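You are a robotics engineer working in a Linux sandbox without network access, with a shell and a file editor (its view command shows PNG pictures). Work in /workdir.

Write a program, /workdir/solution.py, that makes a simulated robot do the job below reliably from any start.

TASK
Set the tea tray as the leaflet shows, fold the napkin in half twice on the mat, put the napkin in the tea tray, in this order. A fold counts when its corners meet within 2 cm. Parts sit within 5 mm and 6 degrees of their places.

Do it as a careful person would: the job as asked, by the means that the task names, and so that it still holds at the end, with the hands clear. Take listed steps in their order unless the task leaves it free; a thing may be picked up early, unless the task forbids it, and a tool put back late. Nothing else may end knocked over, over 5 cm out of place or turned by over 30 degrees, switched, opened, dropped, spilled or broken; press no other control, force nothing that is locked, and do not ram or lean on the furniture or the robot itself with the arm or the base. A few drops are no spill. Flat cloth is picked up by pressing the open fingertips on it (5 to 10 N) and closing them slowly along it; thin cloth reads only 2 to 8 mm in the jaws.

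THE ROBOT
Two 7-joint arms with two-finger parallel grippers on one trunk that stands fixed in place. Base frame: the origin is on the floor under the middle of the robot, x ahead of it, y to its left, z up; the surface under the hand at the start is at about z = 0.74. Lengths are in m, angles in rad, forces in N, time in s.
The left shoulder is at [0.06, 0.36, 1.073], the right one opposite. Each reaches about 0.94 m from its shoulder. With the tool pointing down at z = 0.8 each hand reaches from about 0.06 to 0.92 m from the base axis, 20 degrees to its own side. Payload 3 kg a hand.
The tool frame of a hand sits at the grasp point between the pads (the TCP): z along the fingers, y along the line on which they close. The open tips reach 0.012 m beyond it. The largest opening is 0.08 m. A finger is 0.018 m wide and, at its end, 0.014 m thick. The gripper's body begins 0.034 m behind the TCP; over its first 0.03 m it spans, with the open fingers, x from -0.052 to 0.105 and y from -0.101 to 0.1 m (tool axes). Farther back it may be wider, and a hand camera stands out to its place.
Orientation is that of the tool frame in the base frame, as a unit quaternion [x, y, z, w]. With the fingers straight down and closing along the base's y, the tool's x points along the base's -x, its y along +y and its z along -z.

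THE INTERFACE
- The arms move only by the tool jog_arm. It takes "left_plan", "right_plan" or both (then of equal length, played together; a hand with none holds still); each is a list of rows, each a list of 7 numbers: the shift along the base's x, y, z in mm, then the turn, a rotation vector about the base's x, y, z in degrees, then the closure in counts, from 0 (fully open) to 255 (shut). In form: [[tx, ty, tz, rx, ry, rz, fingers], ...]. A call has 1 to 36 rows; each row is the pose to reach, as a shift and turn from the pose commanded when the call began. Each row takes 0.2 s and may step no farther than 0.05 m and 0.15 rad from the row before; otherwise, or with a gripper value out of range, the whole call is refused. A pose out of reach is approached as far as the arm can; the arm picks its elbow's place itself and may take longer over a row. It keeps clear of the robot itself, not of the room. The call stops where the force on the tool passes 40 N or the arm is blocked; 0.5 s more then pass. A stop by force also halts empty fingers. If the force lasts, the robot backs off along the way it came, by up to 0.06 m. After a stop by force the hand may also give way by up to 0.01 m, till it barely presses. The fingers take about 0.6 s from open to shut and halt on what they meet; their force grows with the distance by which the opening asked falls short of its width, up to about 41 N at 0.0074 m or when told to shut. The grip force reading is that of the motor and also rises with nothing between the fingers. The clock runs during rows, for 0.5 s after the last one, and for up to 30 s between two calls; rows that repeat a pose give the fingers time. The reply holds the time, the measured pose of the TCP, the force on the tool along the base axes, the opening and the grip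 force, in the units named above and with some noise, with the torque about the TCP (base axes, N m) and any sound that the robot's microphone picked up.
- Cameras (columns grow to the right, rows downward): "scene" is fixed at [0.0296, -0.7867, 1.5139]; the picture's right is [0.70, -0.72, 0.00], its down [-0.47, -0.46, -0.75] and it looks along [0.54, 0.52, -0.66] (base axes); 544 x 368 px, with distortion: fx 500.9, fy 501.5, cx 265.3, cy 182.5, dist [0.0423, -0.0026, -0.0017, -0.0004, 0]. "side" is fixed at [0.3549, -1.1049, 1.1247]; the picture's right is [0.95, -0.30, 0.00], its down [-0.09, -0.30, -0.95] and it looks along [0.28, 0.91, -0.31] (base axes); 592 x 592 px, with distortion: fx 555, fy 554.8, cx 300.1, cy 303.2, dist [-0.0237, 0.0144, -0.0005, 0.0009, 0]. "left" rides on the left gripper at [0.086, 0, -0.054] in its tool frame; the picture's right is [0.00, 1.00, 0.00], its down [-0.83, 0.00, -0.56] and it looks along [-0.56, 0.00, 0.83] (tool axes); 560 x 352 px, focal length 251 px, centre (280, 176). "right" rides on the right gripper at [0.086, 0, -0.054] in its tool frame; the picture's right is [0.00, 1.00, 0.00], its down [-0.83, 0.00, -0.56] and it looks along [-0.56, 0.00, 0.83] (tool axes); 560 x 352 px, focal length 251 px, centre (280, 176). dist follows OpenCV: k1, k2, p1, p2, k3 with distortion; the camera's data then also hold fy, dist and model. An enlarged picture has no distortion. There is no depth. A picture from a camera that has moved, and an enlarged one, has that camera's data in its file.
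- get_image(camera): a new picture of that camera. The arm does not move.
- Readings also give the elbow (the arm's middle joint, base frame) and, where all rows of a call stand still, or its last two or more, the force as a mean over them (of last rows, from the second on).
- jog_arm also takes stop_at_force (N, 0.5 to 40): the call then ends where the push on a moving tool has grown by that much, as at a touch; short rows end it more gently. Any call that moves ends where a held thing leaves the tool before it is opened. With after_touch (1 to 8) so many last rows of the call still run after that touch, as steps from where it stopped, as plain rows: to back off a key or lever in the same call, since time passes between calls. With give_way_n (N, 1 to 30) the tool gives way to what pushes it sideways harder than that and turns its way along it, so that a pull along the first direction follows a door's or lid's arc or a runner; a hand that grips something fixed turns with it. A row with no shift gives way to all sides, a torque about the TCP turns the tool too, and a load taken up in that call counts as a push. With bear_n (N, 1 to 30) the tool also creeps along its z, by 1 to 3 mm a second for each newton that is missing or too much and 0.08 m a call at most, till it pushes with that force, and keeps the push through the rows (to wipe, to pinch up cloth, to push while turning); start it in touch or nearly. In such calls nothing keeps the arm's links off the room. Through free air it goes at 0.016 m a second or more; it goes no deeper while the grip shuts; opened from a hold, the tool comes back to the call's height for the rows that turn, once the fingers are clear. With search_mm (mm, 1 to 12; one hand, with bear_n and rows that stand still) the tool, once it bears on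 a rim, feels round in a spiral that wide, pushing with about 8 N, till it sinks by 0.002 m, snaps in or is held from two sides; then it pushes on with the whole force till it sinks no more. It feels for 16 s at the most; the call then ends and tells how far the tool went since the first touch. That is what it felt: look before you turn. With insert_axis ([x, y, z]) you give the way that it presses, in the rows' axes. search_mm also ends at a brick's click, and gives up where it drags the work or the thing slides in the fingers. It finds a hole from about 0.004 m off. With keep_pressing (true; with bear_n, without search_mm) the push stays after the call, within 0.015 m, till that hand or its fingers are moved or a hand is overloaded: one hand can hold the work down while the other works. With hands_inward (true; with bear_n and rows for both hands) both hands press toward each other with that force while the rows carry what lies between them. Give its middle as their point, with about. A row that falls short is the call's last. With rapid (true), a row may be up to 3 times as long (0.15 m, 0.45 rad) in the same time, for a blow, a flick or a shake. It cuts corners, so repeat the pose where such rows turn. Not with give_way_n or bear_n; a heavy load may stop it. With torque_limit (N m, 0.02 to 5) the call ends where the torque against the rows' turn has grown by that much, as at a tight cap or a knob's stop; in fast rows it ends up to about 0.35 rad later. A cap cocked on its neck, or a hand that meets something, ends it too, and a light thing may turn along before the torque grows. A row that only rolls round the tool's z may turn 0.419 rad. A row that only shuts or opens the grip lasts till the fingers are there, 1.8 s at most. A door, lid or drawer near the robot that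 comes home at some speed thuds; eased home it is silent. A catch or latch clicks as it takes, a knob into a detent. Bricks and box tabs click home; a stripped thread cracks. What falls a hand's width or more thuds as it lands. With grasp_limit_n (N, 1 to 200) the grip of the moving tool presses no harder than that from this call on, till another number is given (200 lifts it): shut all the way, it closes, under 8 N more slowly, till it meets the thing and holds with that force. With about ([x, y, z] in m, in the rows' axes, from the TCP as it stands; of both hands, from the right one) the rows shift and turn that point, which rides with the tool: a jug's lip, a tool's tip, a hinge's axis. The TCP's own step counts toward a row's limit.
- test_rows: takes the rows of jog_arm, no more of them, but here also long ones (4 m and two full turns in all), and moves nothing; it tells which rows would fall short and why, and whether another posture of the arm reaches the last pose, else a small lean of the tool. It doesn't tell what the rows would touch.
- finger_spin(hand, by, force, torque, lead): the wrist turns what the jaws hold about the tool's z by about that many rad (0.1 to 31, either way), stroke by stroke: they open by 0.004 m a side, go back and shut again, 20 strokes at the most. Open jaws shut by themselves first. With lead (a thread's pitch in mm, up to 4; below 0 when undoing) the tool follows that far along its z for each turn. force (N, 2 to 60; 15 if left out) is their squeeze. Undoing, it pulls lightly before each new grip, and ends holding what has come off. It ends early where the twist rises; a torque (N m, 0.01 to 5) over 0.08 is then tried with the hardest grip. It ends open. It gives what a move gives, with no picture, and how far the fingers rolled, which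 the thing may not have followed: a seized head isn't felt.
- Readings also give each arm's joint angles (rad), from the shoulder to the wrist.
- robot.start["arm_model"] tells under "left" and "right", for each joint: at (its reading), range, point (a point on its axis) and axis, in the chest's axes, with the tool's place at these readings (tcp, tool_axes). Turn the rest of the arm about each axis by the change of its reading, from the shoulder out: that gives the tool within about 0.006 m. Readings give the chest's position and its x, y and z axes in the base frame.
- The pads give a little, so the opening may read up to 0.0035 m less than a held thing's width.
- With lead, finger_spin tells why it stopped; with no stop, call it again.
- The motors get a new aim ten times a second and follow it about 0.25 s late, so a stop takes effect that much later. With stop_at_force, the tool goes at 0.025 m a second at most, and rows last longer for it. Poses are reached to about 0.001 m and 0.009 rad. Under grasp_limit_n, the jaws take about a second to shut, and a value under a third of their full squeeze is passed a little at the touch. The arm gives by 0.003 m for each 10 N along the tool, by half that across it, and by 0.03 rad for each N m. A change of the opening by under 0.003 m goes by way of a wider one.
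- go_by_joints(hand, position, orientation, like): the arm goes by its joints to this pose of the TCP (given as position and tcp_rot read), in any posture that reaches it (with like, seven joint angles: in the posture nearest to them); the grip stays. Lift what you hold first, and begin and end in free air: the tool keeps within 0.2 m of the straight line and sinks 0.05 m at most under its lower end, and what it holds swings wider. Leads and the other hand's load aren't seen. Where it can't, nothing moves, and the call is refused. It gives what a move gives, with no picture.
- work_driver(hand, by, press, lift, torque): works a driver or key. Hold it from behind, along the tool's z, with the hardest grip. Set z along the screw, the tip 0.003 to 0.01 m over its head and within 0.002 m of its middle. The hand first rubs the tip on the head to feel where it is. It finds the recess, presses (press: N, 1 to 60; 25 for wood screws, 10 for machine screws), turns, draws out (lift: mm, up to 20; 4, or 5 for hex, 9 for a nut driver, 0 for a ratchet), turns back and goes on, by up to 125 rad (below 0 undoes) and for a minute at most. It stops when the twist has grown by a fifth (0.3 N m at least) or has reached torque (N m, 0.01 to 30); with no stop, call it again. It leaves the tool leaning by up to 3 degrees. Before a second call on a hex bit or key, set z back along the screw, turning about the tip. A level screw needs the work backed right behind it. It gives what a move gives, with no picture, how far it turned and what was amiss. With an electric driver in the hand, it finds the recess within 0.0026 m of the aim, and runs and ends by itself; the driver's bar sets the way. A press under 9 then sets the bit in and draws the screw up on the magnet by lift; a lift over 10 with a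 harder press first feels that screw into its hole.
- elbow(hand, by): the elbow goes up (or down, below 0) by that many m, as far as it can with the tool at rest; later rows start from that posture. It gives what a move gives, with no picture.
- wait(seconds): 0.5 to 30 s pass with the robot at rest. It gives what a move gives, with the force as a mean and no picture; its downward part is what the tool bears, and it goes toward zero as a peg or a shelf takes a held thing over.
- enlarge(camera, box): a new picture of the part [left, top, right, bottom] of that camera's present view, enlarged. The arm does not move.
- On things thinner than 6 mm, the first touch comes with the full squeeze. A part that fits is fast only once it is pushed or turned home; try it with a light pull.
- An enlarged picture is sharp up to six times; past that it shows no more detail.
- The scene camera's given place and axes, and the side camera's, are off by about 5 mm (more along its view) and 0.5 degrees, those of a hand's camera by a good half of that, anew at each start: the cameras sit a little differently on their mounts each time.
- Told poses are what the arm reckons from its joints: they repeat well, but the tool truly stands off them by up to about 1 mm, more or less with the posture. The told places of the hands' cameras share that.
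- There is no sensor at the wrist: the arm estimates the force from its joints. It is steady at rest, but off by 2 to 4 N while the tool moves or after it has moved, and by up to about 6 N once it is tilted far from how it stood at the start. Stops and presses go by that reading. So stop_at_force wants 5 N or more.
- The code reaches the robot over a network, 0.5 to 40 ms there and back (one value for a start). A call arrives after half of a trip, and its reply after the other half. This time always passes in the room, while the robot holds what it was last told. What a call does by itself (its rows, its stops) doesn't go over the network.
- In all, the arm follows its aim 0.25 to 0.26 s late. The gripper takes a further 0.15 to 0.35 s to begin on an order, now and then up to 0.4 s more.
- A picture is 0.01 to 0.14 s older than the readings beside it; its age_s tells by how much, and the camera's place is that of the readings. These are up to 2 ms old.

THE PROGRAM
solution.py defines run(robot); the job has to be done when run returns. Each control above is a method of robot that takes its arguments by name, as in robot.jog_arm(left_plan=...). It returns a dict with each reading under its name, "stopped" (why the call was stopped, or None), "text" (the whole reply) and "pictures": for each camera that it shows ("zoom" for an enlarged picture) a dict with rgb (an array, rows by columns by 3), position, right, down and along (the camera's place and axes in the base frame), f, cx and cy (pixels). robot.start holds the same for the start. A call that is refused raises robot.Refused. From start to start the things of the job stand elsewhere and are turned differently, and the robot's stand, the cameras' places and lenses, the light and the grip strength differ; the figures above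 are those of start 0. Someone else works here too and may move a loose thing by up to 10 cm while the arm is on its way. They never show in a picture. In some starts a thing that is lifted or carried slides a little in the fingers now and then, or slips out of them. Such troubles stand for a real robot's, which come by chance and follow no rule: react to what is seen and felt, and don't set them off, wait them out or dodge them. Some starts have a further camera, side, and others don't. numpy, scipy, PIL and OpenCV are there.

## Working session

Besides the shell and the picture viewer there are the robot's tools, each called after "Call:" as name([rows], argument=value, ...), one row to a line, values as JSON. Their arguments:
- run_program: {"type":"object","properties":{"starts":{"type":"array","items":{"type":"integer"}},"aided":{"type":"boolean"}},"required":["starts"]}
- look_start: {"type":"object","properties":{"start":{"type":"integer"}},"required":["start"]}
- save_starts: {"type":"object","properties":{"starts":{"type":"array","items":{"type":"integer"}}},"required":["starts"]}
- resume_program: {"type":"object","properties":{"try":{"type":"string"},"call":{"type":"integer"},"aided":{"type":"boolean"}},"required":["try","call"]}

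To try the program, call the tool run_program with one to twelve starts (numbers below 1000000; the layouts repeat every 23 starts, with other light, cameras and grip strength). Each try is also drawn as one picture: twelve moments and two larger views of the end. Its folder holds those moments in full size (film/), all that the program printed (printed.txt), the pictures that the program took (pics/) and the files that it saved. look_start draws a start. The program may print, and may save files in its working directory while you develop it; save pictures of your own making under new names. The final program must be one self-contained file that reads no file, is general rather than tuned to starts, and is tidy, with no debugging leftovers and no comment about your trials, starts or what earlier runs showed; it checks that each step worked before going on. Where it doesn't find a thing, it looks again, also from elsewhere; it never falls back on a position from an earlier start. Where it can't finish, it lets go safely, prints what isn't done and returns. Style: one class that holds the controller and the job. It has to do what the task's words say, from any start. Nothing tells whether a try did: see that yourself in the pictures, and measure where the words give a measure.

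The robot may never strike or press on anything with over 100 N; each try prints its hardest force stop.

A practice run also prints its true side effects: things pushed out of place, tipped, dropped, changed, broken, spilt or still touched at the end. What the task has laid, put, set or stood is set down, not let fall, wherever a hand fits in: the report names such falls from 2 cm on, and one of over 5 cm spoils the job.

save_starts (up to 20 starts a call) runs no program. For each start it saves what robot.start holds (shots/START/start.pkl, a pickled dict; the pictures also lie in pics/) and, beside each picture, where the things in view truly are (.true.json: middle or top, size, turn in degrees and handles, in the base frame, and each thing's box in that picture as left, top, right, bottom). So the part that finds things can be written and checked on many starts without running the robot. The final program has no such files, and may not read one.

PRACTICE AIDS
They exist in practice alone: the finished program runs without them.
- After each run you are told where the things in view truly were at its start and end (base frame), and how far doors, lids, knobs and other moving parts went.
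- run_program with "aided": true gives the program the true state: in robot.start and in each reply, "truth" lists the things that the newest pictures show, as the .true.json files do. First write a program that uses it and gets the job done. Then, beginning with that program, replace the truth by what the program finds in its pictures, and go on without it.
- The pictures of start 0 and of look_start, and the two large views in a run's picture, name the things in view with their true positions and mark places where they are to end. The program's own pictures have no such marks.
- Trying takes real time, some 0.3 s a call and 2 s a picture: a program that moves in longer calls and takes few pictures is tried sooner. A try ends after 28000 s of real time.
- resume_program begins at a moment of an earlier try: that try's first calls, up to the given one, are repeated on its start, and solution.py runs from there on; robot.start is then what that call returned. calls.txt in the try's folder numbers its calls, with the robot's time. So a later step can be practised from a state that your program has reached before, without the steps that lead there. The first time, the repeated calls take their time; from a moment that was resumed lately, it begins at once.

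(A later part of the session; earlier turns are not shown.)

```bash
cd /workdir; ls; ls src dev runs | head -120; cat src/1_head.py src/2_motion.py
```

```text
__pycache__
dev
pics
runs
shots
solution.py
src
start0
dev:
a.png
b.png
base.py
build.sh
cal.py
clean.py
f0.py
f1.py
f2.py
k0.py
m0.npy
m0.png
m1.npy
m1.png
m10.npy
m13.npy
m15.npy
m16.npy
m19.npy
m20.npy
m5.npy
mk.sh
mont.py
off.py
old
pv.py
res.sh
rv.py
show.sh
t0.py
t1.py
t2.py
t3.py
t_survey.py
tail.py
u.py

runs:
003_start18
004_start12
004_start17
004_start22
004_start9
005_start0
006_start12
006_start9
007_start11
007_start12
007_start15
007_start6
007_start9
008_start12
008_start15
008_start6
008_start9
009_start12
009_start15
009_start6
009_start9
010_start9
011_start9
012_start9
013_start9
014_start9
015_start9
016_start9
017_start9
018_start9
019_start9
020_start9
021_start9
022_start9
023_start9
024_start9
025_start9
026_start9
027_start9
028_start9
029_start9
030_start9
031_start9
032_start9
033_start9
034_start9
035_start9
036_start9
037_start9
038_start9
039_start9
040_start9
041_start9
042_start0
042_start1
042_start10
042_start11
042_start13
042_start15
042_start16
042_start17
042_start19
042_start20
042_start3
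042_start5
043_start11
043_start14
043_start17
043_start18
043_start2
043_start20
043_start21
043_start3
043_start4
043_start7
043_start8
043_start9

src:
1_head.py
2_motion.py
"""Sets the tea tray, folds the napkin in half twice on the mat and lays it in the tray.

A pose is [x, y, z, yaw, lean x, lean y, opening] in metres, degrees and millimetres. The yaw points
away from the hand's camera, the fingers close across it, and the lean is the way they point.
Colours are log ratios (red/green, blue/green, brightness) measured against the table's wood.
"""
import itertools

import cv2
import numpy as np
from scipy import ndimage, optimize, signal
from scipy.spatial.transform import Rotation

HANDS = ("left", "right")
SIDE = {"left": 1, "right": -1}
OTHER = {"left": "right", "right": "left"}
UP = np.array([0.0, 0.0, 1.0])

SHOULDER = {hand: np.array([0.06, 0.36 * SIDE[hand], 1.073]) for hand in HANDS}
UPPER_ARM, FOREARM, TOOL_LENGTH, WRIST_OFFSET = 0.3266, 0.3928, 0.207, 0.088
CAMERA_PLACE = np.array([0.086, 0.0, -0.054])
# Balls (x, y, z, radius) in tool axes that stand for one shut finger and for the rest of the hand.
FINGER_BALLS = np.array([[0, 0.007, 0.003, 0.010], [0, 0.014, -0.010, 0.012],
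                         [0, 0.024, -0.022, 0.015], [0, 0.038, -0.038, 0.018]])
HAND_BALLS = np.array([[0, y, -0.066, 0.032] for y in (-0.07, -0.035, 0, 0.035, 0.07)]
                      + [[-0.03, 0, -0.056, 0.022], [0.082, 0, -0.059, 0.025], [0.05, 0, -0.075, 0.03],
                         [0, 0, -0.13, 0.06], [0, 0, -0.19, 0.055], [0, 0, -0.245, 0.05]])
FINGERS = 2 * len(FINGER_BALLS)

TABLE_Z, MAT_Z, TRAY_FLOOR_Z, POCKET_RIM_Z, TRAY_RIM_Z = 0.740, 0.743, 0.746, 0.760, 0.762
LEAFLET_TOP_Z, LEAFLET_DEPTH, LEAFLET_SLOPE = 1.005, 0.195, np.radians(29)
TRAY_HALF = np.array([0.15, 0.14])
COMPARTMENT, COMPARTMENT_HALF = np.array([-0.038, 0.0]), np.array([0.105, 0.133])
MAT_COLOUR, PAPER_COLOUR = np.array([-0.28, 0.38]), np.array([-0.12, 0.22])
# The parts in the leaflet's order: radius, height and the pocket's place in the tray.
PARTS = {"tea caddy": (0.0275, 0.073, (0.107, 0.0986)),
         "sugar tin": (0.0255, 0.055, (0.107, 0.0335)),
         "milk powder tin": (0.0235, 0.051, (0.107, -0.0304)),
         "enamel cup": (0.0295, 0.062, (0.107, -0.0968))}


def vec(*values):
    return np.array(values, float)


def length(v):
    return np.linalg.norm(v, axis=-1)


def normed(v):
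    return v / np.maximum(length(v), 1e-9)[..., None]


def unit(degrees):
    return np.stack([np.cos(np.radians(degrees)), np.sin(np.radians(degrees))], -1)


def heading(v):
    return np.degrees(np.arctan2(v[..., 1], v[..., 0]))


def wrap(value, centre=0.0, period=360.0):
    return (value - centre + period / 2) % period - period / 2 + centre


def axes(degrees):
    """Rows: the direction at that angle and the one a quarter turn to its left."""
    return np.array([unit(degrees), unit(degrees + 90)])


def at_height(xy, z):
    xy = np.asarray(xy, float)
    return np.concatenate([xy[..., :2], np.broadcast_to(z, xy.shape[:-1])[..., None]], -1)


def pose(xy, z, yaw=0.0, lean=(0.0, 0.0), opening=80.0):
    """One pose, or an array of them where the arguments are arrays."""
    xy, lean = np.asarray(xy, float), np.asarray(lean, float)
    return np.stack(np.broadcast_arrays(xy[..., 0], xy[..., 1], z, yaw, lean[..., 0], lean[..., 1], opening), -1)


def shifted(poses, xy=(0.0, 0.0), z=0.0, opening=None):
    result = poses + pose(xy, z, opening=0.0)
    if opening is not None:
        result[..., 6] = opening
    return result


def grid(*ranges):
    """Every combination of the given values, as one flat array for each of them."""
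    return [g.ravel() for g in np.meshgrid(*ranges, indexing="ij")]


class TeaTrayJob:
    """The controller of both arms and their cameras, and the job that they do."""

    def __init__(self, robot):
        self.robot = robot
        self.now = dict(robot.start)
        self.aim = {hand: pose((0, 0), 0) for hand in HANDS}
        self.load = {hand: None for hand in HANDS}
        self.mount = {hand: np.zeros(6) for hand in HANDS}
        self.wood = {}
        self.table = self.mat = self.mat_half = self.leaflet = self.tray = self.wall = self.tray_hand = None
        self.parts = {}
        self.napkin = np.zeros((0, 2))
        for hand in HANDS:
            self.aim[hand] = self.measured(hand)

    # ---------------------------------------------------------------- moving

    def call(self, control, **arguments):
        reply = getattr(self.robot, control)(**arguments)
        self.now.update(reply)
        return reply

    @staticmethod
    def tilt(poses):
        return Rotation.from_rotvec(np.stack([poses[..., 5], -poses[..., 4], 0 * poses[..., 4]], -1), degrees=True)

    def turn(self, poses):
        spin = Rotation.from_rotvec(poses[..., 3, None] * UP, degrees=True)
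        return self.tilt(poses) * spin * Rotation.from_quat([0, 1, 0, 0])

    def measured(self, hand):
        x, _, z = Rotation.from_quat(self.now[hand + "_tcp_rot"]).as_matrix().T
        place = self.now[hand + "_position"]
        result = pose(place, place[2], 0, normed(z[:2]) * np.degrees(np.arccos(min(1, -z[2]))), self.aim[hand][6])
        result[3] = wrap(heading(-self.tilt(result).inv().apply(x)), self.aim[hand][3])
        return result

    def width(self, hand):
        return self.now[hand + "_gripper_width"]

    @staticmethod
    def rows(start, ways, speed, spin=36.0):
        """Cuts the ways of the hands into rows of 0.2 s; all hands pass their n-th pose together."""
        keys = {hand: np.array([start[hand], *way]) for hand, way in ways.items()}
        steps = np.diff(list(keys.values()), axis=1)
        lasts = np.maximum(length(steps[..., :3]) / speed, length(steps[..., 3:6]) / spin).max(0)
        times = np.r_[0, np.cumsum(np.maximum(lasts, 0.1))]
        count = int(np.ceil(times[-1] / 0.2))
        moments = np.arange(1, count + 1) / count * times[-1]
        return {hand: np.array([np.interp(moments, times, column) for column in key.T]).T for hand, key in keys.items()}

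    def play(self, rows, **options):
        """Plays rows of poses; returns why they were stopped, or None."""
        count = len(next(iter(rows.values())))
        for first in range(0, count, 36):
            plans = {}
            for hand, poses in rows.items():
                poses = poses[first:first + 36]
                turns = self.turn(poses) * Rotation.from_quat(self.now[hand + "_tcp_rot"]).inv()
                plans[hand + "_plan"] = np.c_[1000 * (poses[:, :3] - self.now[hand + "_position"]),
                                              turns.as_rotvec(degrees=True),
                                              np.round(255 * (1 - np.clip(poses[:, 6], 0, 80) / 80))].tolist()
                self.aim[hand] = poses[-1].copy()
            stopped = self.call("jog_arm", **plans, **options)["stopped"]
            for hand in rows:
                actual = self.measured(hand)
                miss = actual - self.aim[hand]
                if stopped or "bear_n" in options or length(miss[:3]) > 0.004 or length(miss[3:6]) > 1.2:
                    self.aim[hand] = actual
            if stopped:
                return stopped
        return None

    def move(self, ways, speed=0.21, **options):
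        return self.play(self.rows(self.aim, ways, speed), **options)

    def set_fingers(self, openings, **options):
        self.play({hand: np.array([shifted(self.aim[hand], opening=opening)] * 2)
                   for hand, opening in openings.items()}, **options)

    def touch(self, hand, lowest, force=6.0):
        """Lowers the hand till it meets something; tells whether it did."""
        goal = shifted(self.aim[hand], z=lowest - self.aim[hand][2])
        return bool(self.move({hand: [goal]}, 0.018, stop_at_force=force))

    def rise(self, hands, by=0.08):
        self.move({hand: [self.within_reach(hand, shifted(self.aim[hand], z=by))] for hand in hands}, 0.12)

    # ---------------------------------------------------------------- keeping clear

    def arm(self, hand, poses):
        """The arm at each of the poses: centres and radii of its balls, and how far its joints are from their ends."""
        tool = self.turn(poses).as_matrix()
        local = np.tile(np.r_[FINGER_BALLS, FINGER_BALLS, HAND_BALLS], (len(poses), 1, 1))
        local[:, :FINGERS, 1] += np.maximum(poses[:, 6:] / 2000, PARTS[self.load[hand]][0] if self.load[hand] else 0)
        local[:, :FINGERS // 2, 1] *= -1
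        centres = poses[:, None, :3] + local[..., :3] @ tool.transpose(0, 2, 1)

        along = tool[:, :, 2]
        flange = poses[:, :3] - TOOL_LENGTH * along
        forearm = normed((flange - SHOULDER[hand]) * [1, 1, 0])
        for _ in range(3):
            outward = normed(forearm - along * (forearm * along).sum(1, keepdims=True))
            wrist = flange - WRIST_OFFSET * outward
            span = wrist - SHOULDER[hand]
            reach, level = length(span), normed(span * [1, 1, 0])
            opened = np.clip((UPPER_ARM ** 2 + reach ** 2 - FOREARM ** 2) / (2 * UPPER_ARM * reach), -1, 1)
            raised = (np.arcsin(span[:, 2] / reach) + np.arccos(opened))[:, None]
            elbow = SHOULDER[hand] + UPPER_ARM * (level * np.cos(raised) + UP * np.sin(raised))
            slope = np.arctan2((wrist - elbow)[:, 2], ((wrist - elbow) * level).sum(1)) - np.radians(12.1)
            forearm = level * np.cos(slope)[:, None] + UP * np.sin(slope)[:, None]
        across = np.cross(UP, level)
        links = [elbow + share * (wrist - elbow) + side * half * across for side in (-1, 1)
                 for share, half in ((0, 0.06), (0.33, 0.04), (0.66, 0.035), (1, 0.035))]
        links.append((elbow + SHOULDER[hand]) / 2)

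        twist = SIDE[hand] * (poses[:, 3] - heading(self.tilt(poses).inv().apply(outward)))
        bend = np.degrees(np.arccos(np.clip((forearm * along).sum(1), -1, 1)))
        inward = np.degrees(slope - np.arctan2(along[:, 2], (along * level).sum(1)))
        angles = np.minimum.reduce([twist + 203, 113 - twist, bend - 9, inward + 3])
        joints = np.minimum.reduce([0.712 - reach, reach - 0.215, 0.002 * angles])
        radii = np.r_[local[0, :, 3], np.full(len(links), 0.062)]
        return np.concatenate([centres, np.stack(links, 1)], 1), radii, joints

    @staticmethod
    def outside(*distances):
        """Distance from a body, given the distances beyond its faces, which meet at right angles."""
        distances = np.array(np.broadcast_arrays(*distances))
        return np.sqrt((np.maximum(distances, 0) ** 2).sum(0)) + np.minimum(distances.max(0), 0)

    def room(self, points, skip=()):
        """Distance of the points from the wall, the leaflet, the tray and the parts."""
        gaps = [np.full(points.shape[:-1], 1.0)]
        if self.wall is not None:
            gaps.append(abs(self.wall) - np.sign(self.wall) * points[..., 1])
        if self.leaflet is not None:
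            front, side = np.moveaxis((points[..., :2] - self.leaflet[:2]) @ axes(self.leaflet[2]).T, -1, 0)
            face = front * np.cos(LEAFLET_SLOPE) + (points[..., 2] - TABLE_Z) * np.sin(LEAFLET_SLOPE)
            section = np.maximum.reduce([face, -front - LEAFLET_DEPTH, points[..., 2] - LEAFLET_TOP_Z])
            gaps.append(self.outside(section, abs(side) - self.leaflet[3]) - 0.004)
        if self.tray is not None and "tray" not in skip:
            beyond = abs((points[..., :2] - self.tray[:2]) @ axes(self.tray[2]).T) - TRAY_HALF
            gaps.append(self.outside(beyond[..., 0], beyond[..., 1], points[..., 2] - TRAY_RIM_Z))
        for name, foot in self.parts.items():
            if name not in skip and name not in self.load.values():
                radius, height, _ = PARTS[name]
                gaps.append(self.outside(length(points[..., :2] - foot[:2]) - radius, points[..., 2] - foot[2] - height))
        return np.min(gaps, 0)

    def slack(self, poses, skip=()):
        """For poses of one hand or of both, the least room that is left, in metres; below zero they can't be taken."""
        gaps, balls = [], []
        for hand, own in poses.items():
            centres, radii, joints = self.arm(hand, own.reshape(-1, 7))
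            floor = (centres[:, FINGERS:, 2] - radii[FINGERS:]).min(1) - MAT_Z
            gaps += [joints, floor + 0.008, (self.room(centres, skip) - radii).min(1)]
            balls.append((centres.astype(np.float32), radii))
        if len(balls) == 2:
            (a, a_radii), (b, b_radii) = balls
            squares = (a * a).sum(2)[:, :, None] + (b * b).sum(2)[:, None] - 2 * a @ b.transpose(0, 2, 1)
            gaps.append((np.sqrt(np.maximum(squares, 0)) - a_radii[:, None] - b_radii).min((1, 2)))
        shape = max((own.shape[:-1] for own in poses.values()), key=np.prod)
        return np.min(np.broadcast_arrays(*gaps), 0).reshape(shape)

    def within_reach(self, hand, wanted):
        """The pose, moved toward the shoulder or away from it as far as the arm needs."""
        inward = normed(SHOULDER[hand][:2] - wanted[:2])
        steps = np.linspace(-0.12, 0.12, 25)
        options = shifted(wanted, steps[:, None] * inward)
        return options[np.argmax(np.minimum(self.arm(hand, options)[2], 0.008) - 0.1 * abs(steps))]

    def rest(self, hand):
        return pose((0.47, 0.33 * SIDE[hand]), 1.12, -45 * SIDE[hand], opening=self.aim[hand][6])

    def travel(self, goals, speed=0.21, low=0.85, skip=()):
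        """Takes the hands to their goals by the quickest clear way, going sideways no lower than `low`."""
        def arch(hand, height, by_rest):
            start, goal = self.aim[hand], goals[hand]
            if length(goal[:2] - start[:2]) < 0.015 and abs(goal[3] - start[3]) < 10 and height == low:
                return [start, (start + goal) / 2, goal, goal]
            ends = [self.within_reach(hand, shifted(end, z=height - end[2])) if end[2] < height else end
                    for end in (start, goal)]
            middle = self.rest(hand) if by_rest else self.within_reach(hand, (ends[0] + ends[1]) / 2)
            return [ends[0], middle, ends[1], goal]

        orders = [[list(goals)]] + ([[[hand], [OTHER[hand]]] for hand in HANDS] if len(goals) == 2 else [])
        ends = {hand: np.array([self.aim[hand], goals.get(hand, self.aim[hand])]) for hand in HANDS}
        wanted = min(0.02, self.slack(ends, skip).min() - 0.002)
        options = []
        for by_rest, height, order in itertools.product((False, True), (low, 0.92, 1.0, 1.07, 1.15), orders):
            place, least, count = dict(self.aim), 1.0, 0
            stages = [{hand: arch(hand, max(height, low), by_rest) for hand in group} for group in order]
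            for ways in stages:
                rows = self.rows(place, ways, 0.1, 25)
                least = min(least, self.slack({**place, **rows}, skip).min())
                count += len(next(iter(rows.values())))
                place.update({hand: way[-1] for hand, way in ways.items()})
            options.append((count + 6000 * max(0, wanted - least), least, stages))
            if least >= wanted:
                break
        _, least, stages = min(options, key=lambda option: option[0])
        if least < min(wanted, 0) - 0.006:
            idle = [hand for hand in HANDS if hand not in goals and self.aim[hand][6] > 0]
            if not idle:
                raise RuntimeError("there is no clear way for the arms")
            return self.travel({**goals, idle[0]: self.rest(idle[0])}, speed, low, skip)
        for ways in stages:
            stopped = self.move(ways, speed)
            if stopped:
                return stopped
        return None
```

```bash
cd /workdir; cat src/3_see.py src/4_survey.py
```

```text
    # ---------------------------------------------------------------- pictures

    def picture(self, hand, around=None):
        """A picture of that hand's camera, enlarged to the points `around` if there are any."""
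        tool = Rotation.from_quat(self.now[hand + "_tcp_rot"]).as_matrix()
        box = None
        if around is not None:
            nominal = dict(hand=hand, tool=tool, position=self.now[hand + "_position"] + tool @ CAMERA_PLACE,
                           axes=tool @ np.array([[0, 1, 0], [-0.826, 0, -0.563], [-0.563, 0, 0.826]]).T,
                           f=251.0, centre=vec(280, 176))
            pixels = self.pixels(nominal, np.reshape(around, (-1, 3)))
            box = np.r_[np.maximum(pixels.min(0), 0), np.minimum(pixels.max(0), [560, 352])].astype(int)
        if box is None or min(box[2:] - box[:2]) < 30:
            raw = self.call("get_image", camera=hand)["pictures"][hand]
        else:
            raw = self.call("enlarge", camera=hand, box=box.tolist())["pictures"]["zoom"]
        return self.develop(hand, raw)

    def develop(self, hand, raw):
        rgb = np.asarray(raw["rgb"], np.float32)
        logs = np.log(cv2.GaussianBlur(rgb, (0, 0), 0.9) + 4)
        colour = np.dstack([logs[..., 0] - logs[..., 1], logs[..., 2] - logs[..., 1], logs[..., 1]])
        if hand not in self.wood:
            woody = colour[(abs(colour[..., 0] - 0.18) < 0.16) & (abs(colour[..., 1] + 0.47) < 0.25)]
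            self.wood[hand] = np.median(woody[woody[:, 2] > np.percentile(woody[:, 2], 40)], 0)
        picture = dict(hand=hand, tool=Rotation.from_quat(self.now[hand + "_tcp_rot"]).as_matrix(),
                       position=vec(*raw["position"]), axes=np.array([raw["right"], raw["down"], raw["along"]]).T,
                       f=raw["f"], centre=vec(raw["cx"], raw["cy"]), rgb=rgb, colour=colour - self.wood[hand])
        balls = []
        for side in HANDS:
            place = shifted(self.measured(side), opening=1000 * self.width(side))
            centres, radii, _ = self.arm(side, place[None])
            count = FINGERS if side == hand else None
            balls.append(np.c_[centres[0], np.minimum(1.5 * radii, radii + 0.015)][:count])
            if self.load[side]:
                radius, height, _ = PARTS[self.load[side]]
                balls.append([[*(place[:3] - UP * drop), 1.45 * radius] for drop in (0, height - 0.025)])
        picture["clear"] = ~self.hidden(picture, np.concatenate(balls))
        return picture

    def hidden(self, picture, balls):
        """The pixels that the balls (x, y, z, radius) cover."""
        height, width = picture["rgb"].shape[:2]
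        origin, rays = self.rays(picture, np.stack(np.meshgrid(np.arange(2, width, 4), np.arange(2, height, 4)), -1))
        offsets = balls[:, :3] - origin
        depths = normed(rays) @ offsets.T
        covered = (depths > 0) & (length(offsets) ** 2 - depths ** 2 < balls[:, 3] ** 2)
        return cv2.resize(covered.any(-1).astype(np.uint8), (width, height), interpolation=cv2.INTER_NEAREST) > 0

    def camera(self, picture):
        """The camera's place and axes, corrected for how it sits on its mount."""
        mount, tool = self.mount[picture["hand"]], picture["tool"]
        return picture["position"] + tool @ mount[:3], Rotation.from_rotvec(tool @ mount[3:]).as_matrix() @ picture["axes"]

    def pixels(self, picture, points):
        origin, frame = self.camera(picture)
        local = (points - origin) @ frame
        return local[..., :2] / np.maximum(local[..., 2:], 1e-3) * picture["f"] + picture["centre"]

    def rays(self, picture, pixels):
        origin, frame = self.camera(picture)
        return origin, at_height((pixels - picture["centre"]) / picture["f"], 1.0) @ frame.T

    def on_plane(self, picture, pixels, z):
        origin, rays = self.rays(picture, pixels)
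        return origin[:2] + rays[..., :2] * ((z - origin[2]) / np.minimum(rays[..., 2], -1e-3))[..., None]

    def sample(self, picture, layer, points):
        """The layer's values where the points (rows by columns) show; NaN where they are out of sight."""
        pixels = (self.pixels(picture, points) - 0.5).astype(np.float32)
        values = cv2.remap(layer.astype(np.float32), pixels, None, cv2.INTER_LINEAR, borderMode=cv2.BORDER_REPLICATE)
        values[cv2.remap(picture["clear"].astype(np.uint8), pixels, None, cv2.INTER_NEAREST) == 0] = np.nan
        return values

    @staticmethod
    def plane(centre, half, step, z, angle=0.0):
        """A level grid of points; its first index runs along `angle`."""
        offsets = np.stack(np.meshgrid(*[np.arange(-h, h + step / 2, step) for h in half], indexing="ij"), -1)
        return at_height(centre[:2] + offsets @ axes(angle), z)

    @staticmethod
    def blobs(mask, least=1):
        """The connected parts of a mask, the largest first."""
        count, labels, stats, _ = cv2.connectedComponentsWithStats(mask.astype(np.uint8))
        order = 1 + np.argsort(-stats[1:count, cv2.CC_STAT_AREA])
        return [labels == label for label in order if stats[label, cv2.CC_STAT_AREA] >= least]

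    @staticmethod
    def morph(mask, operation, radius):
        disc = cv2.getStructuringElement(cv2.MORPH_ELLIPSE, (2 * int(radius) + 1,) * 2)
        return cv2.morphologyEx(mask.astype(np.uint8), operation, disc) > 0

    @staticmethod
    def outline(place, half, count=40):
        """Points along the sides of a rectangle at place (x, y, yaw), and their outward normals."""
        frame, along = axes(place[2]), np.linspace(-0.93, 0.93, count)[:, None]
        sides = [(sign * frame[i], half[i], half[1 - i] * frame[1 - i]) for i in (0, 1) for sign in (1, -1)]
        return (np.concatenate([place[:2] + distance * normal + along * side for normal, distance, side in sides]),
                np.repeat([side[0] for side in sides], count, 0))

    def viewpoint(self, hand, target, height, slant=0.012, keep=None):
        """A pose from which the hand's camera looks down on the target from about that height."""
        yaw, lean, aside = grid(np.arange(-210, 211, 15), (-23, -12, 0), (-0.4, -0.2, 0, 0.2, 0.4))
        skew = np.degrees(np.arctan(aside)) - 23 - lean
        poses = pose((0, 0), 0, yaw, lean[:, None] * unit(yaw), 80 if self.aim[hand][6] > 0 else 0)
        eye = at_height(target[:2] - (aside * height)[:, None] * unit(yaw), TABLE_Z + height)
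        poses[:, :3] = eye - self.turn(poses).apply(CAMERA_PLACE)
        other = self.aim[OTHER[hand]] if keep is None else keep
        cost = (4 * np.maximum(0.025 - self.slack({hand: poses, OTHER[hand]: other}), 0) + slant * (aside / 0.2) ** 2
                + 0.0003 * skew ** 2 + 0.0001 * abs(yaw - self.aim[hand][3]) + 0.03 * length(poses[:, :3] - self.aim[hand][:3]))
        return cost.min(), poses[np.argmin(cost)]

    def view(self, hands, target, half, height, slant=0.012, enlarged=True):
        """Looks down on the target with whichever of the hands suits best; an empty hand in the way steps aside."""
        options = []
        for hand in hands:
            other = OTHER[hand]
            in_way = self.aim[other][6] > 0 and length(self.aim[other][:2] - target[:2]) < half + 0.17
            aside = {other: self.rest(other)} if in_way else {}
            if in_way and length(aside[other][:2] - target[:2]) < half + 0.17:
                aside[other][2] += 0.08
            cost, goal = self.viewpoint(hand, target, height, slant, aside.get(other))
            options.append((cost, hand, {hand: goal, **aside}))
        _, hand, goals = min(options, key=lambda option: option[0])
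        self.travel(goals)
        return self.picture(hand, self.plane(target, (half, half), half, MAT_Z, goals[hand][3]) if enlarged else None)

    # ---------------------------------------------------------------- finding the things

    def survey(self):
        """Finds the mat, the table, the leaflet, the tray and the parts, and how the hand cameras sit."""
        def look(place, z, yaw, lean):
            self.move({hand: [pose(place * vec(1, SIDE[hand]), z, -yaw * SIDE[hand], lean)] for hand in HANDS})
            return [self.picture(hand) for hand in HANDS]

        self.move({hand: [shifted(self.aim[hand], z=max(0, 1.1 - self.aim[hand][2]))] for hand in HANDS})
        pictures = look((0.46, 0.30), 1.2, 0, (-12, 0)) + look((0.58, 0.28), 1.17, 0, (0, 0))
        self.find_table(pictures)
        ahead = np.clip(self.mat[0], 0.5, 0.68)
        pictures += look((ahead, 0.19), 1.1, 90, (0, 0)) + look((ahead + 0.03, 0.2), 1.07, 170, (15, 0))
        self.calibrate(pictures)
        self.find_leaflet(pictures)
        self.find_loose_things(pictures)

    def overhead(self, pictures, points):
        """The colours at the points, one layer for each picture."""
        return np.array([self.sample(picture, picture["colour"], points) for picture in pictures])

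    @staticmethod
    def share(found, colours):
        """In how large a share of the pictures that show a point it passed the test."""
        return found.sum(0) / np.maximum(np.isfinite(colours[..., 0]).sum(0), 1)

    def find_table(self, pictures):
        points = self.plane(vec(0.7, 0), (0.55, 0.9), 0.004, TABLE_Z)
        colours = self.overhead(pictures, points)
        wood = self.morph(self.share(length(colours[..., :2]) < 0.09, colours) > 0.4, cv2.MORPH_OPEN, 2)
        if not wood.any():
            raise RuntimeError("the table was not found")
        self.table = np.percentile(points[wood][:, :2], (0.2, 99.8), axis=0)
        inside = ((points[..., :2] > self.table[0]) & (points[..., :2] < self.table[1])).all(-1)
        blue = self.share(length(colours[..., :2] - MAT_COLOUR) < 0.11, colours) > 0.5
        mats = self.blobs(self.morph(blue & inside, cv2.MORPH_OPEN, 2), 2000)
        if not mats:
            raise RuntimeError("the mat was not found")
        centre, size, angle = cv2.minAreaRect(points[mats[0]][:, :2].astype(np.float32))
        turns = round(angle / 90)
        self.mat, self.mat_half = vec(*centre, angle - 90 * turns), np.roll(size, turns) / 2 + 0.002
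        near_end = self.table[np.argmin(abs(self.table[:, 1] - self.mat[1])), 1]
        self.wall = near_end + 0.025 * np.sign(near_end)

    def calibrate(self, pictures):
        """Fits the mat and both camera mounts so that the mat's edges agree in all pictures."""
        def adopt(values):
            self.mat, self.mat_half = values[:3], values[3:5]
            self.mount = dict(zip(HANDS, values[5:].reshape(2, 6)))
            return self.outline(self.mat, self.mat_half)

        def misses(values):
            points, normals = adopt(values)
            parts = [values[5:] / np.tile([0.003] * 3 + [0.005] * 3, 2)]
            for picture, good, pixels, z in edges:
                seen = self.on_plane(picture, pixels, z)
                distance = length(at_height(seen, z) - picture["position"])
                parts.append(((seen - points[good]) * normals[good]).sum(1) / (0.002 * distance))
            return np.concatenate(parts)

        values = np.r_[self.mat, self.mat_half, np.zeros(12)]
        for reach in (0.018, 0.007):
            points, normals = adopt(values)
            offsets, edges = np.linspace(-reach, reach, 61), []
            for picture in pictures:
                z = np.where(((picture["position"][:2] - points) * normals).sum(1) > 0, TABLE_Z, MAT_Z)
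                lines = at_height(points[:, None] + offsets[:, None] * normals[:, None], z[:, None])
                colour = self.sample(picture, picture["colour"][..., :2], lines)
                good = (length(colour[:, :8].mean(1) - MAT_COLOUR) < 0.13) & (length(colour[:, -8:].mean(1)) < 0.1)
                light = np.nan_to_num(self.sample(picture, picture["rgb"][..., 0] ** 2.2, lines))[good]
                rising = ndimage.gaussian_filter1d(light, 3, order=1, mode="nearest")
                weights = np.maximum(rising - 0.5 * rising.max(1, keepdims=True), 0) + 1e-9
                found = points[good] + (weights @ offsets / weights.sum(1))[:, None] * normals[good]
                edges.append((picture, good, self.pixels(picture, at_height(found, z[good])), z[good]))
            scale = np.r_[0.001, 0.001, 0.1, np.full(14, 0.001)]
            values = optimize.least_squares(misses, values, loss="soft_l1", x_scale=scale).x
        adopt(values)

    def find_leaflet(self, pictures):
        """The middle of the leaflet's foot, the way that it faces and its half width."""
        points = self.plane(self.table.mean(0), (self.table[1] - self.table[0]) / 2 - 0.01, 0.003, TABLE_Z)
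        colours = self.overhead(pictures, points)
        bare = (length(colours[..., :2]) < 0.1) | (length(colours[..., :2] - MAT_COLOUR) < 0.11)
        paper = (length(colours[..., :2] - PAPER_COLOUR) < 0.1) & (colours[..., 2] > -0.6)
        off_mat = (abs((points[..., :2] - self.mat[:2]) @ axes(self.mat[2]).T) > self.mat_half).any(-1)
        sheet = (self.share(paper, colours) > 0.3) & (self.share(bare, colours) < 0.26) & off_mat
        sheets = self.blobs(self.morph(self.morph(sheet, cv2.MORPH_CLOSE, 2), cv2.MORPH_OPEN, 2), 600)
        if not sheets:
            raise RuntimeError("the leaflet was not found")
        hull = cv2.convexHull(points[sheets[0]][:, :2].astype(np.float32))[:, 0].astype(float)
        facing = heading(self.mat[:2] - hull.mean(0))
        angles = 180 * round(facing / 180) + np.arange(-30, 30, 0.5)
        cloud = points[sheets[0]][:, :2]
        fronts = cloud @ unit(angles).T
        foot = fronts > np.percentile(fronts, 99.7, axis=0) - 0.012
        best = np.argmax(foot.sum(0))
        frame = axes(angles[best])
        ends = np.percentile(cloud[foot[:, best]] @ frame[1], (0, 100))
        middle = vec(np.percentile(fronts[:, best], 99.7) + 0.002, ends.mean()) @ frame
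        self.leaflet = vec(*middle, angles[best], max(0.21, np.diff(ends)[0] / 2))

    def leaflet_pixels(self, picture):
        """The pixels that the leaflet covers."""
        back = (LEAFLET_TOP_Z - TABLE_Z) * np.tan(LEAFLET_SLOPE)
        section = [(0.004, TABLE_Z), (0.01 - back, LEAFLET_TOP_Z + 0.005), (-0.02 - back, LEAFLET_TOP_Z + 0.005),
                   (-LEAFLET_DEPTH, TABLE_Z)]
        corners = np.array([at_height(self.leaflet[:2] + vec(front, side * (self.leaflet[3] + 0.008)) @ axes(self.leaflet[2]), z)
                            for front, z in section for side in (-1, 1)])
        shares = np.linspace(0, 1, 12)[:, None, None, None]
        points = (shares * corners[:, None] + (1 - shares) * corners).reshape(-1, 3)
        origin, frame = self.camera(picture)
        points = points[(points - origin) @ frame[:, 2] > 0.02]
        mask = np.zeros(picture["clear"].shape, np.uint8)
        if len(points):
            cv2.fillConvexPoly(mask, cv2.convexHull(self.pixels(picture, points).astype(np.int32)), 1)
        return mask > 0

    def find_loose_things(self, pictures):
        if not self.find_tray(pictures):
            raise RuntimeError("the tray was not found")
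        self.tray_hand = "left" if self.tray[1] > 0 else "right"
        for name in PARTS:
            sightings = list(filter(None, (self.find_part(picture, name) for picture in pictures)))
            if sightings:
                places = np.array([foot for _, foot in sightings])
                agree = length(places[:, None] - places) < 0.015
                best = np.argmax(agree @ [score for score, _ in sightings])
                self.parts[name] = np.median(places[agree[best]], 0)
        points = self.plane(self.mat, self.mat_half + 0.1, 0.004, MAT_Z + 0.01)
        seen = np.array([self.sample(picture, self.napkin_pixels(picture), points) for picture in pictures])
        cloth = self.blobs(self.share(seen > 0.5, seen[..., None]) > 0.55)
        if cloth:
            self.napkin = points[cloth[0]][::5, :2]

    def napkin_pixels(self, picture):
        """The pixels that show the napkin: its red checks and the white between them."""
        red, blue = picture["colour"][..., 0], picture["colour"][..., 1]
        scale = picture["f"] / (picture["position"][2] - MAT_Z)
        checks = (red > 0.38) & (blue > 0.08) & ~self.leaflet_pixels(picture)
        near = self.morph(checks, cv2.MORPH_DILATE, np.ceil(0.016 * scale))
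        cloth = checks | (near & (blue > 0.14) & (red - 0.5 * blue > -0.37))
        return self.morph(self.morph(cloth, cv2.MORPH_CLOSE, np.ceil(0.002 * scale)), cv2.MORPH_OPEN, np.ceil(0.002 * scale))

    def find_tray(self, pictures):
        """Looks for the tray anywhere on the table."""
        step = 0.005
        points = self.plane(self.table.mean(0), (self.table[1] - self.table[0]) / 2 + 0.05, step, POCKET_RIM_Z)
        colours = self.overhead(pictures, points)
        red, blue = colours[..., 0], colours[..., 1]
        brown = (red > -0.03) & (red < 0.45) & (blue > -0.5) & ((red + blue > 0.11) | (red > 0.15))
        evidence = self.share(brown, colours) - 0.4 * np.isfinite(red).any(0)
        offsets = self.plane(vec(0, 0), (0.22, 0.22), step, 0)[..., :2]
        guesses = []
        for angle in range(0, 90, 4):
            shape = (abs(offsets @ axes(angle).T) < TRAY_HALF.mean()).all(-1)
            scores = signal.fftconvolve(evidence, shape, "same")
            guesses.append((scores.max(), *points.reshape(-1, 3)[scores.argmax(), :2], angle))
        guess = vec(*max(guesses)[1:])
        nearest = sorted(pictures, key=lambda p: -np.isfinite(self.sample(p, p["clear"], self.plane(guess, TRAY_HALF, 0.02, TABLE_Z))).sum()
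                         / length(p["position"] - at_height(guess, TABLE_Z)) ** 0.5)
        fits = [self.fit_tray(nearest[0], guess + vec(0, 0, turn), 0.024, 6) for turn in (0, 90, 180, 270)]
        score, place = max(fits, key=lambda fit: fit[0])
        if score > 0.3:
            self.tray = place
        return score > 0.3

    def fit_tray(self, picture, guess, reach, swing):
        """Lays the tray's rim and pockets on the picture's edges; returns how well they fit, and where."""
        rim, rim_normals = self.outline(vec(0, 0, 0), TRAY_HALF - 0.0005, 20)
        ring = unit(np.arange(0, 360, 12))
        points = np.concatenate([rim] + [pocket + (radius + 0.0017) * ring for radius, _, pocket in PARTS.values()]
                                + [np.c_[np.full(20, 0.0695), np.linspace(-0.125, 0.125, 20)]])
        normals = np.concatenate([rim_normals] + [ring] * len(PARTS) + [np.tile([1.0, 0.0], (20, 1))])
        z = np.where(np.arange(len(points)) < len(rim), TRAY_RIM_Z, POCKET_RIM_Z)
        seated = [[*(foot + UP * share * PARTS[name][1]), 1.25 * PARTS[name][0]] for name, foot in self.parts.items()
                  for share in (0.3, 0.8) if name not in self.load.values()]
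        if seated:
            picture = dict(picture, clear=picture["clear"] & ~self.hidden(picture, np.array(seated)))
        scale = picture["f"] / length(picture["position"] - at_height(guess, TABLE_Z))

        def scores(places, light, gap):
            cos, sin = unit(places[:, 2]).T[..., None]
            sides = [np.stack([places[:, :1] + x * cos - y * sin, places[:, 1:2] + x * sin + y * cos], -1)
                     for x, y in ((points + gap * normals).T, (points - gap * normals).T)]
            outer, inner = (self.sample(picture, light, at_height(side, z)) for side in sides)
            steps = np.tanh(abs(outer - inner) / 0.15)
            return np.nansum(steps, 1) / np.maximum(np.isfinite(steps).sum(1), 60)

        best = guess
        for blur, reach, swing in ((0.0015, reach, swing), (0.001, 0.004, 1.5), (0.0006, 0.0012, 0.4)):
            light = cv2.GaussianBlur(np.log(picture["rgb"].mean(2) + 4), (0, 0), max(0.6, blur * scale))
            shifts = np.linspace(-reach, reach, 2 * max(4, int(reach / 0.002)) + 1)
            places = best + np.stack(grid(shifts, shifts, np.linspace(-swing, swing, 2 * max(4, int(swing)) + 1)), -1)
            found = scores(places, light, max(1.5 * blur, 0.8 / scale))
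            best = places[np.argmax(found)]
        return found.max(), best

    def pocket(self, name):
        return self.tray[:2] + vec(*PARTS[name][2]) @ axes(self.tray[2])

    def find_part(self, picture, name):
        """Where the picture shows that part standing upright, found by its round top: (score, foot) or None."""
        radius, height, _ = PARTS[name]
        red, blue, _ = np.moveaxis(picture["colour"], -1, 0)
        mask = {"tea caddy": (red < -0.4) & (blue < 0.13),
                "sugar tin": (blue < -0.6) & (red < 0.3),
                "milk powder tin": (abs(red + 0.1) < 0.095) & (abs(blue - 0.235) < 0.115),
                "enamel cup": red > 0.25}[name]
        printed = self.leaflet_pixels(picture)
        if name in self.parts:
            printed &= ~self.hidden(picture, np.array([[*(self.parts[name] + UP * height), radius + 0.01]]))
        points = self.plane(self.table.mean(0), (self.table[1] - self.table[0]) / 2, 0.0025, MAT_Z + height)
        filled = np.nan_to_num(self.sample(picture, mask & ~printed, points))
        disc = cv2.getStructuringElement(cv2.MORPH_ELLIPSE, (2 * int(radius / 0.0025) - 3,) * 2)
        places = points[cv2.filter2D(filled, -1, disc / disc.sum()) > 0.86][:, :2]
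        if not len(places):
            return None
        scale = picture["f"] / (picture["position"][2] - MAT_Z - height)
        logs = cv2.GaussianBlur(np.log(picture["rgb"] + 4), (0, 0), max(0.6, 0.0006 * scale))
        ring, gap = unit(np.arange(0, 360, 7.5)), max(0.001, 1 / scale)

        def scores(circles, z):
            outer, inner, around = (at_height(circles[:, None, :2] + (circles[:, None, 2:] + by) * ring, z)
                                    for by in (gap, -gap, 0.006))
            steps = np.tanh(abs(self.sample(picture, logs, outer) - self.sample(picture, logs, inner)).max(-1) / 0.25)
            behind = normed(circles[:, :2] - picture["position"][:2]) @ ring.T > 0.1
            spill = np.nan_to_num(self.sample(picture, mask, around)) * behind
            return np.nansum(steps - 0.7 * spill, 1) / np.maximum(np.isfinite(steps).sum(1), 36)

        circles = at_height(places[::1 + len(places) // 20000], radius - 0.0007)
        best = circles[np.argmax(scores(circles, MAT_Z + height))]
        floor = self.ground(best[:2])
        for reach in (0.006, 0.0012):
            shifts = np.linspace(-reach, reach, 13)
            circles = best + np.stack(grid(shifts, shifts, np.linspace(-0.001, 0.001, 5)), -1)
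            found = scores(circles, floor + height)
            best = circles[np.argmax(found)]
        return (found.max(), at_height(best, floor)) if found.max() > 0.4 else None

    def ground(self, xy):
        """The height on which a part stands at that place."""
        if self.tray is not None and (abs((xy - self.tray[:2]) @ axes(self.tray[2]).T) < TRAY_HALF).all():
            return TRAY_FLOOR_Z
        return MAT_Z if (abs((xy - self.mat[:2]) @ axes(self.mat[2]).T) < self.mat_half).all() else TABLE_Z
```

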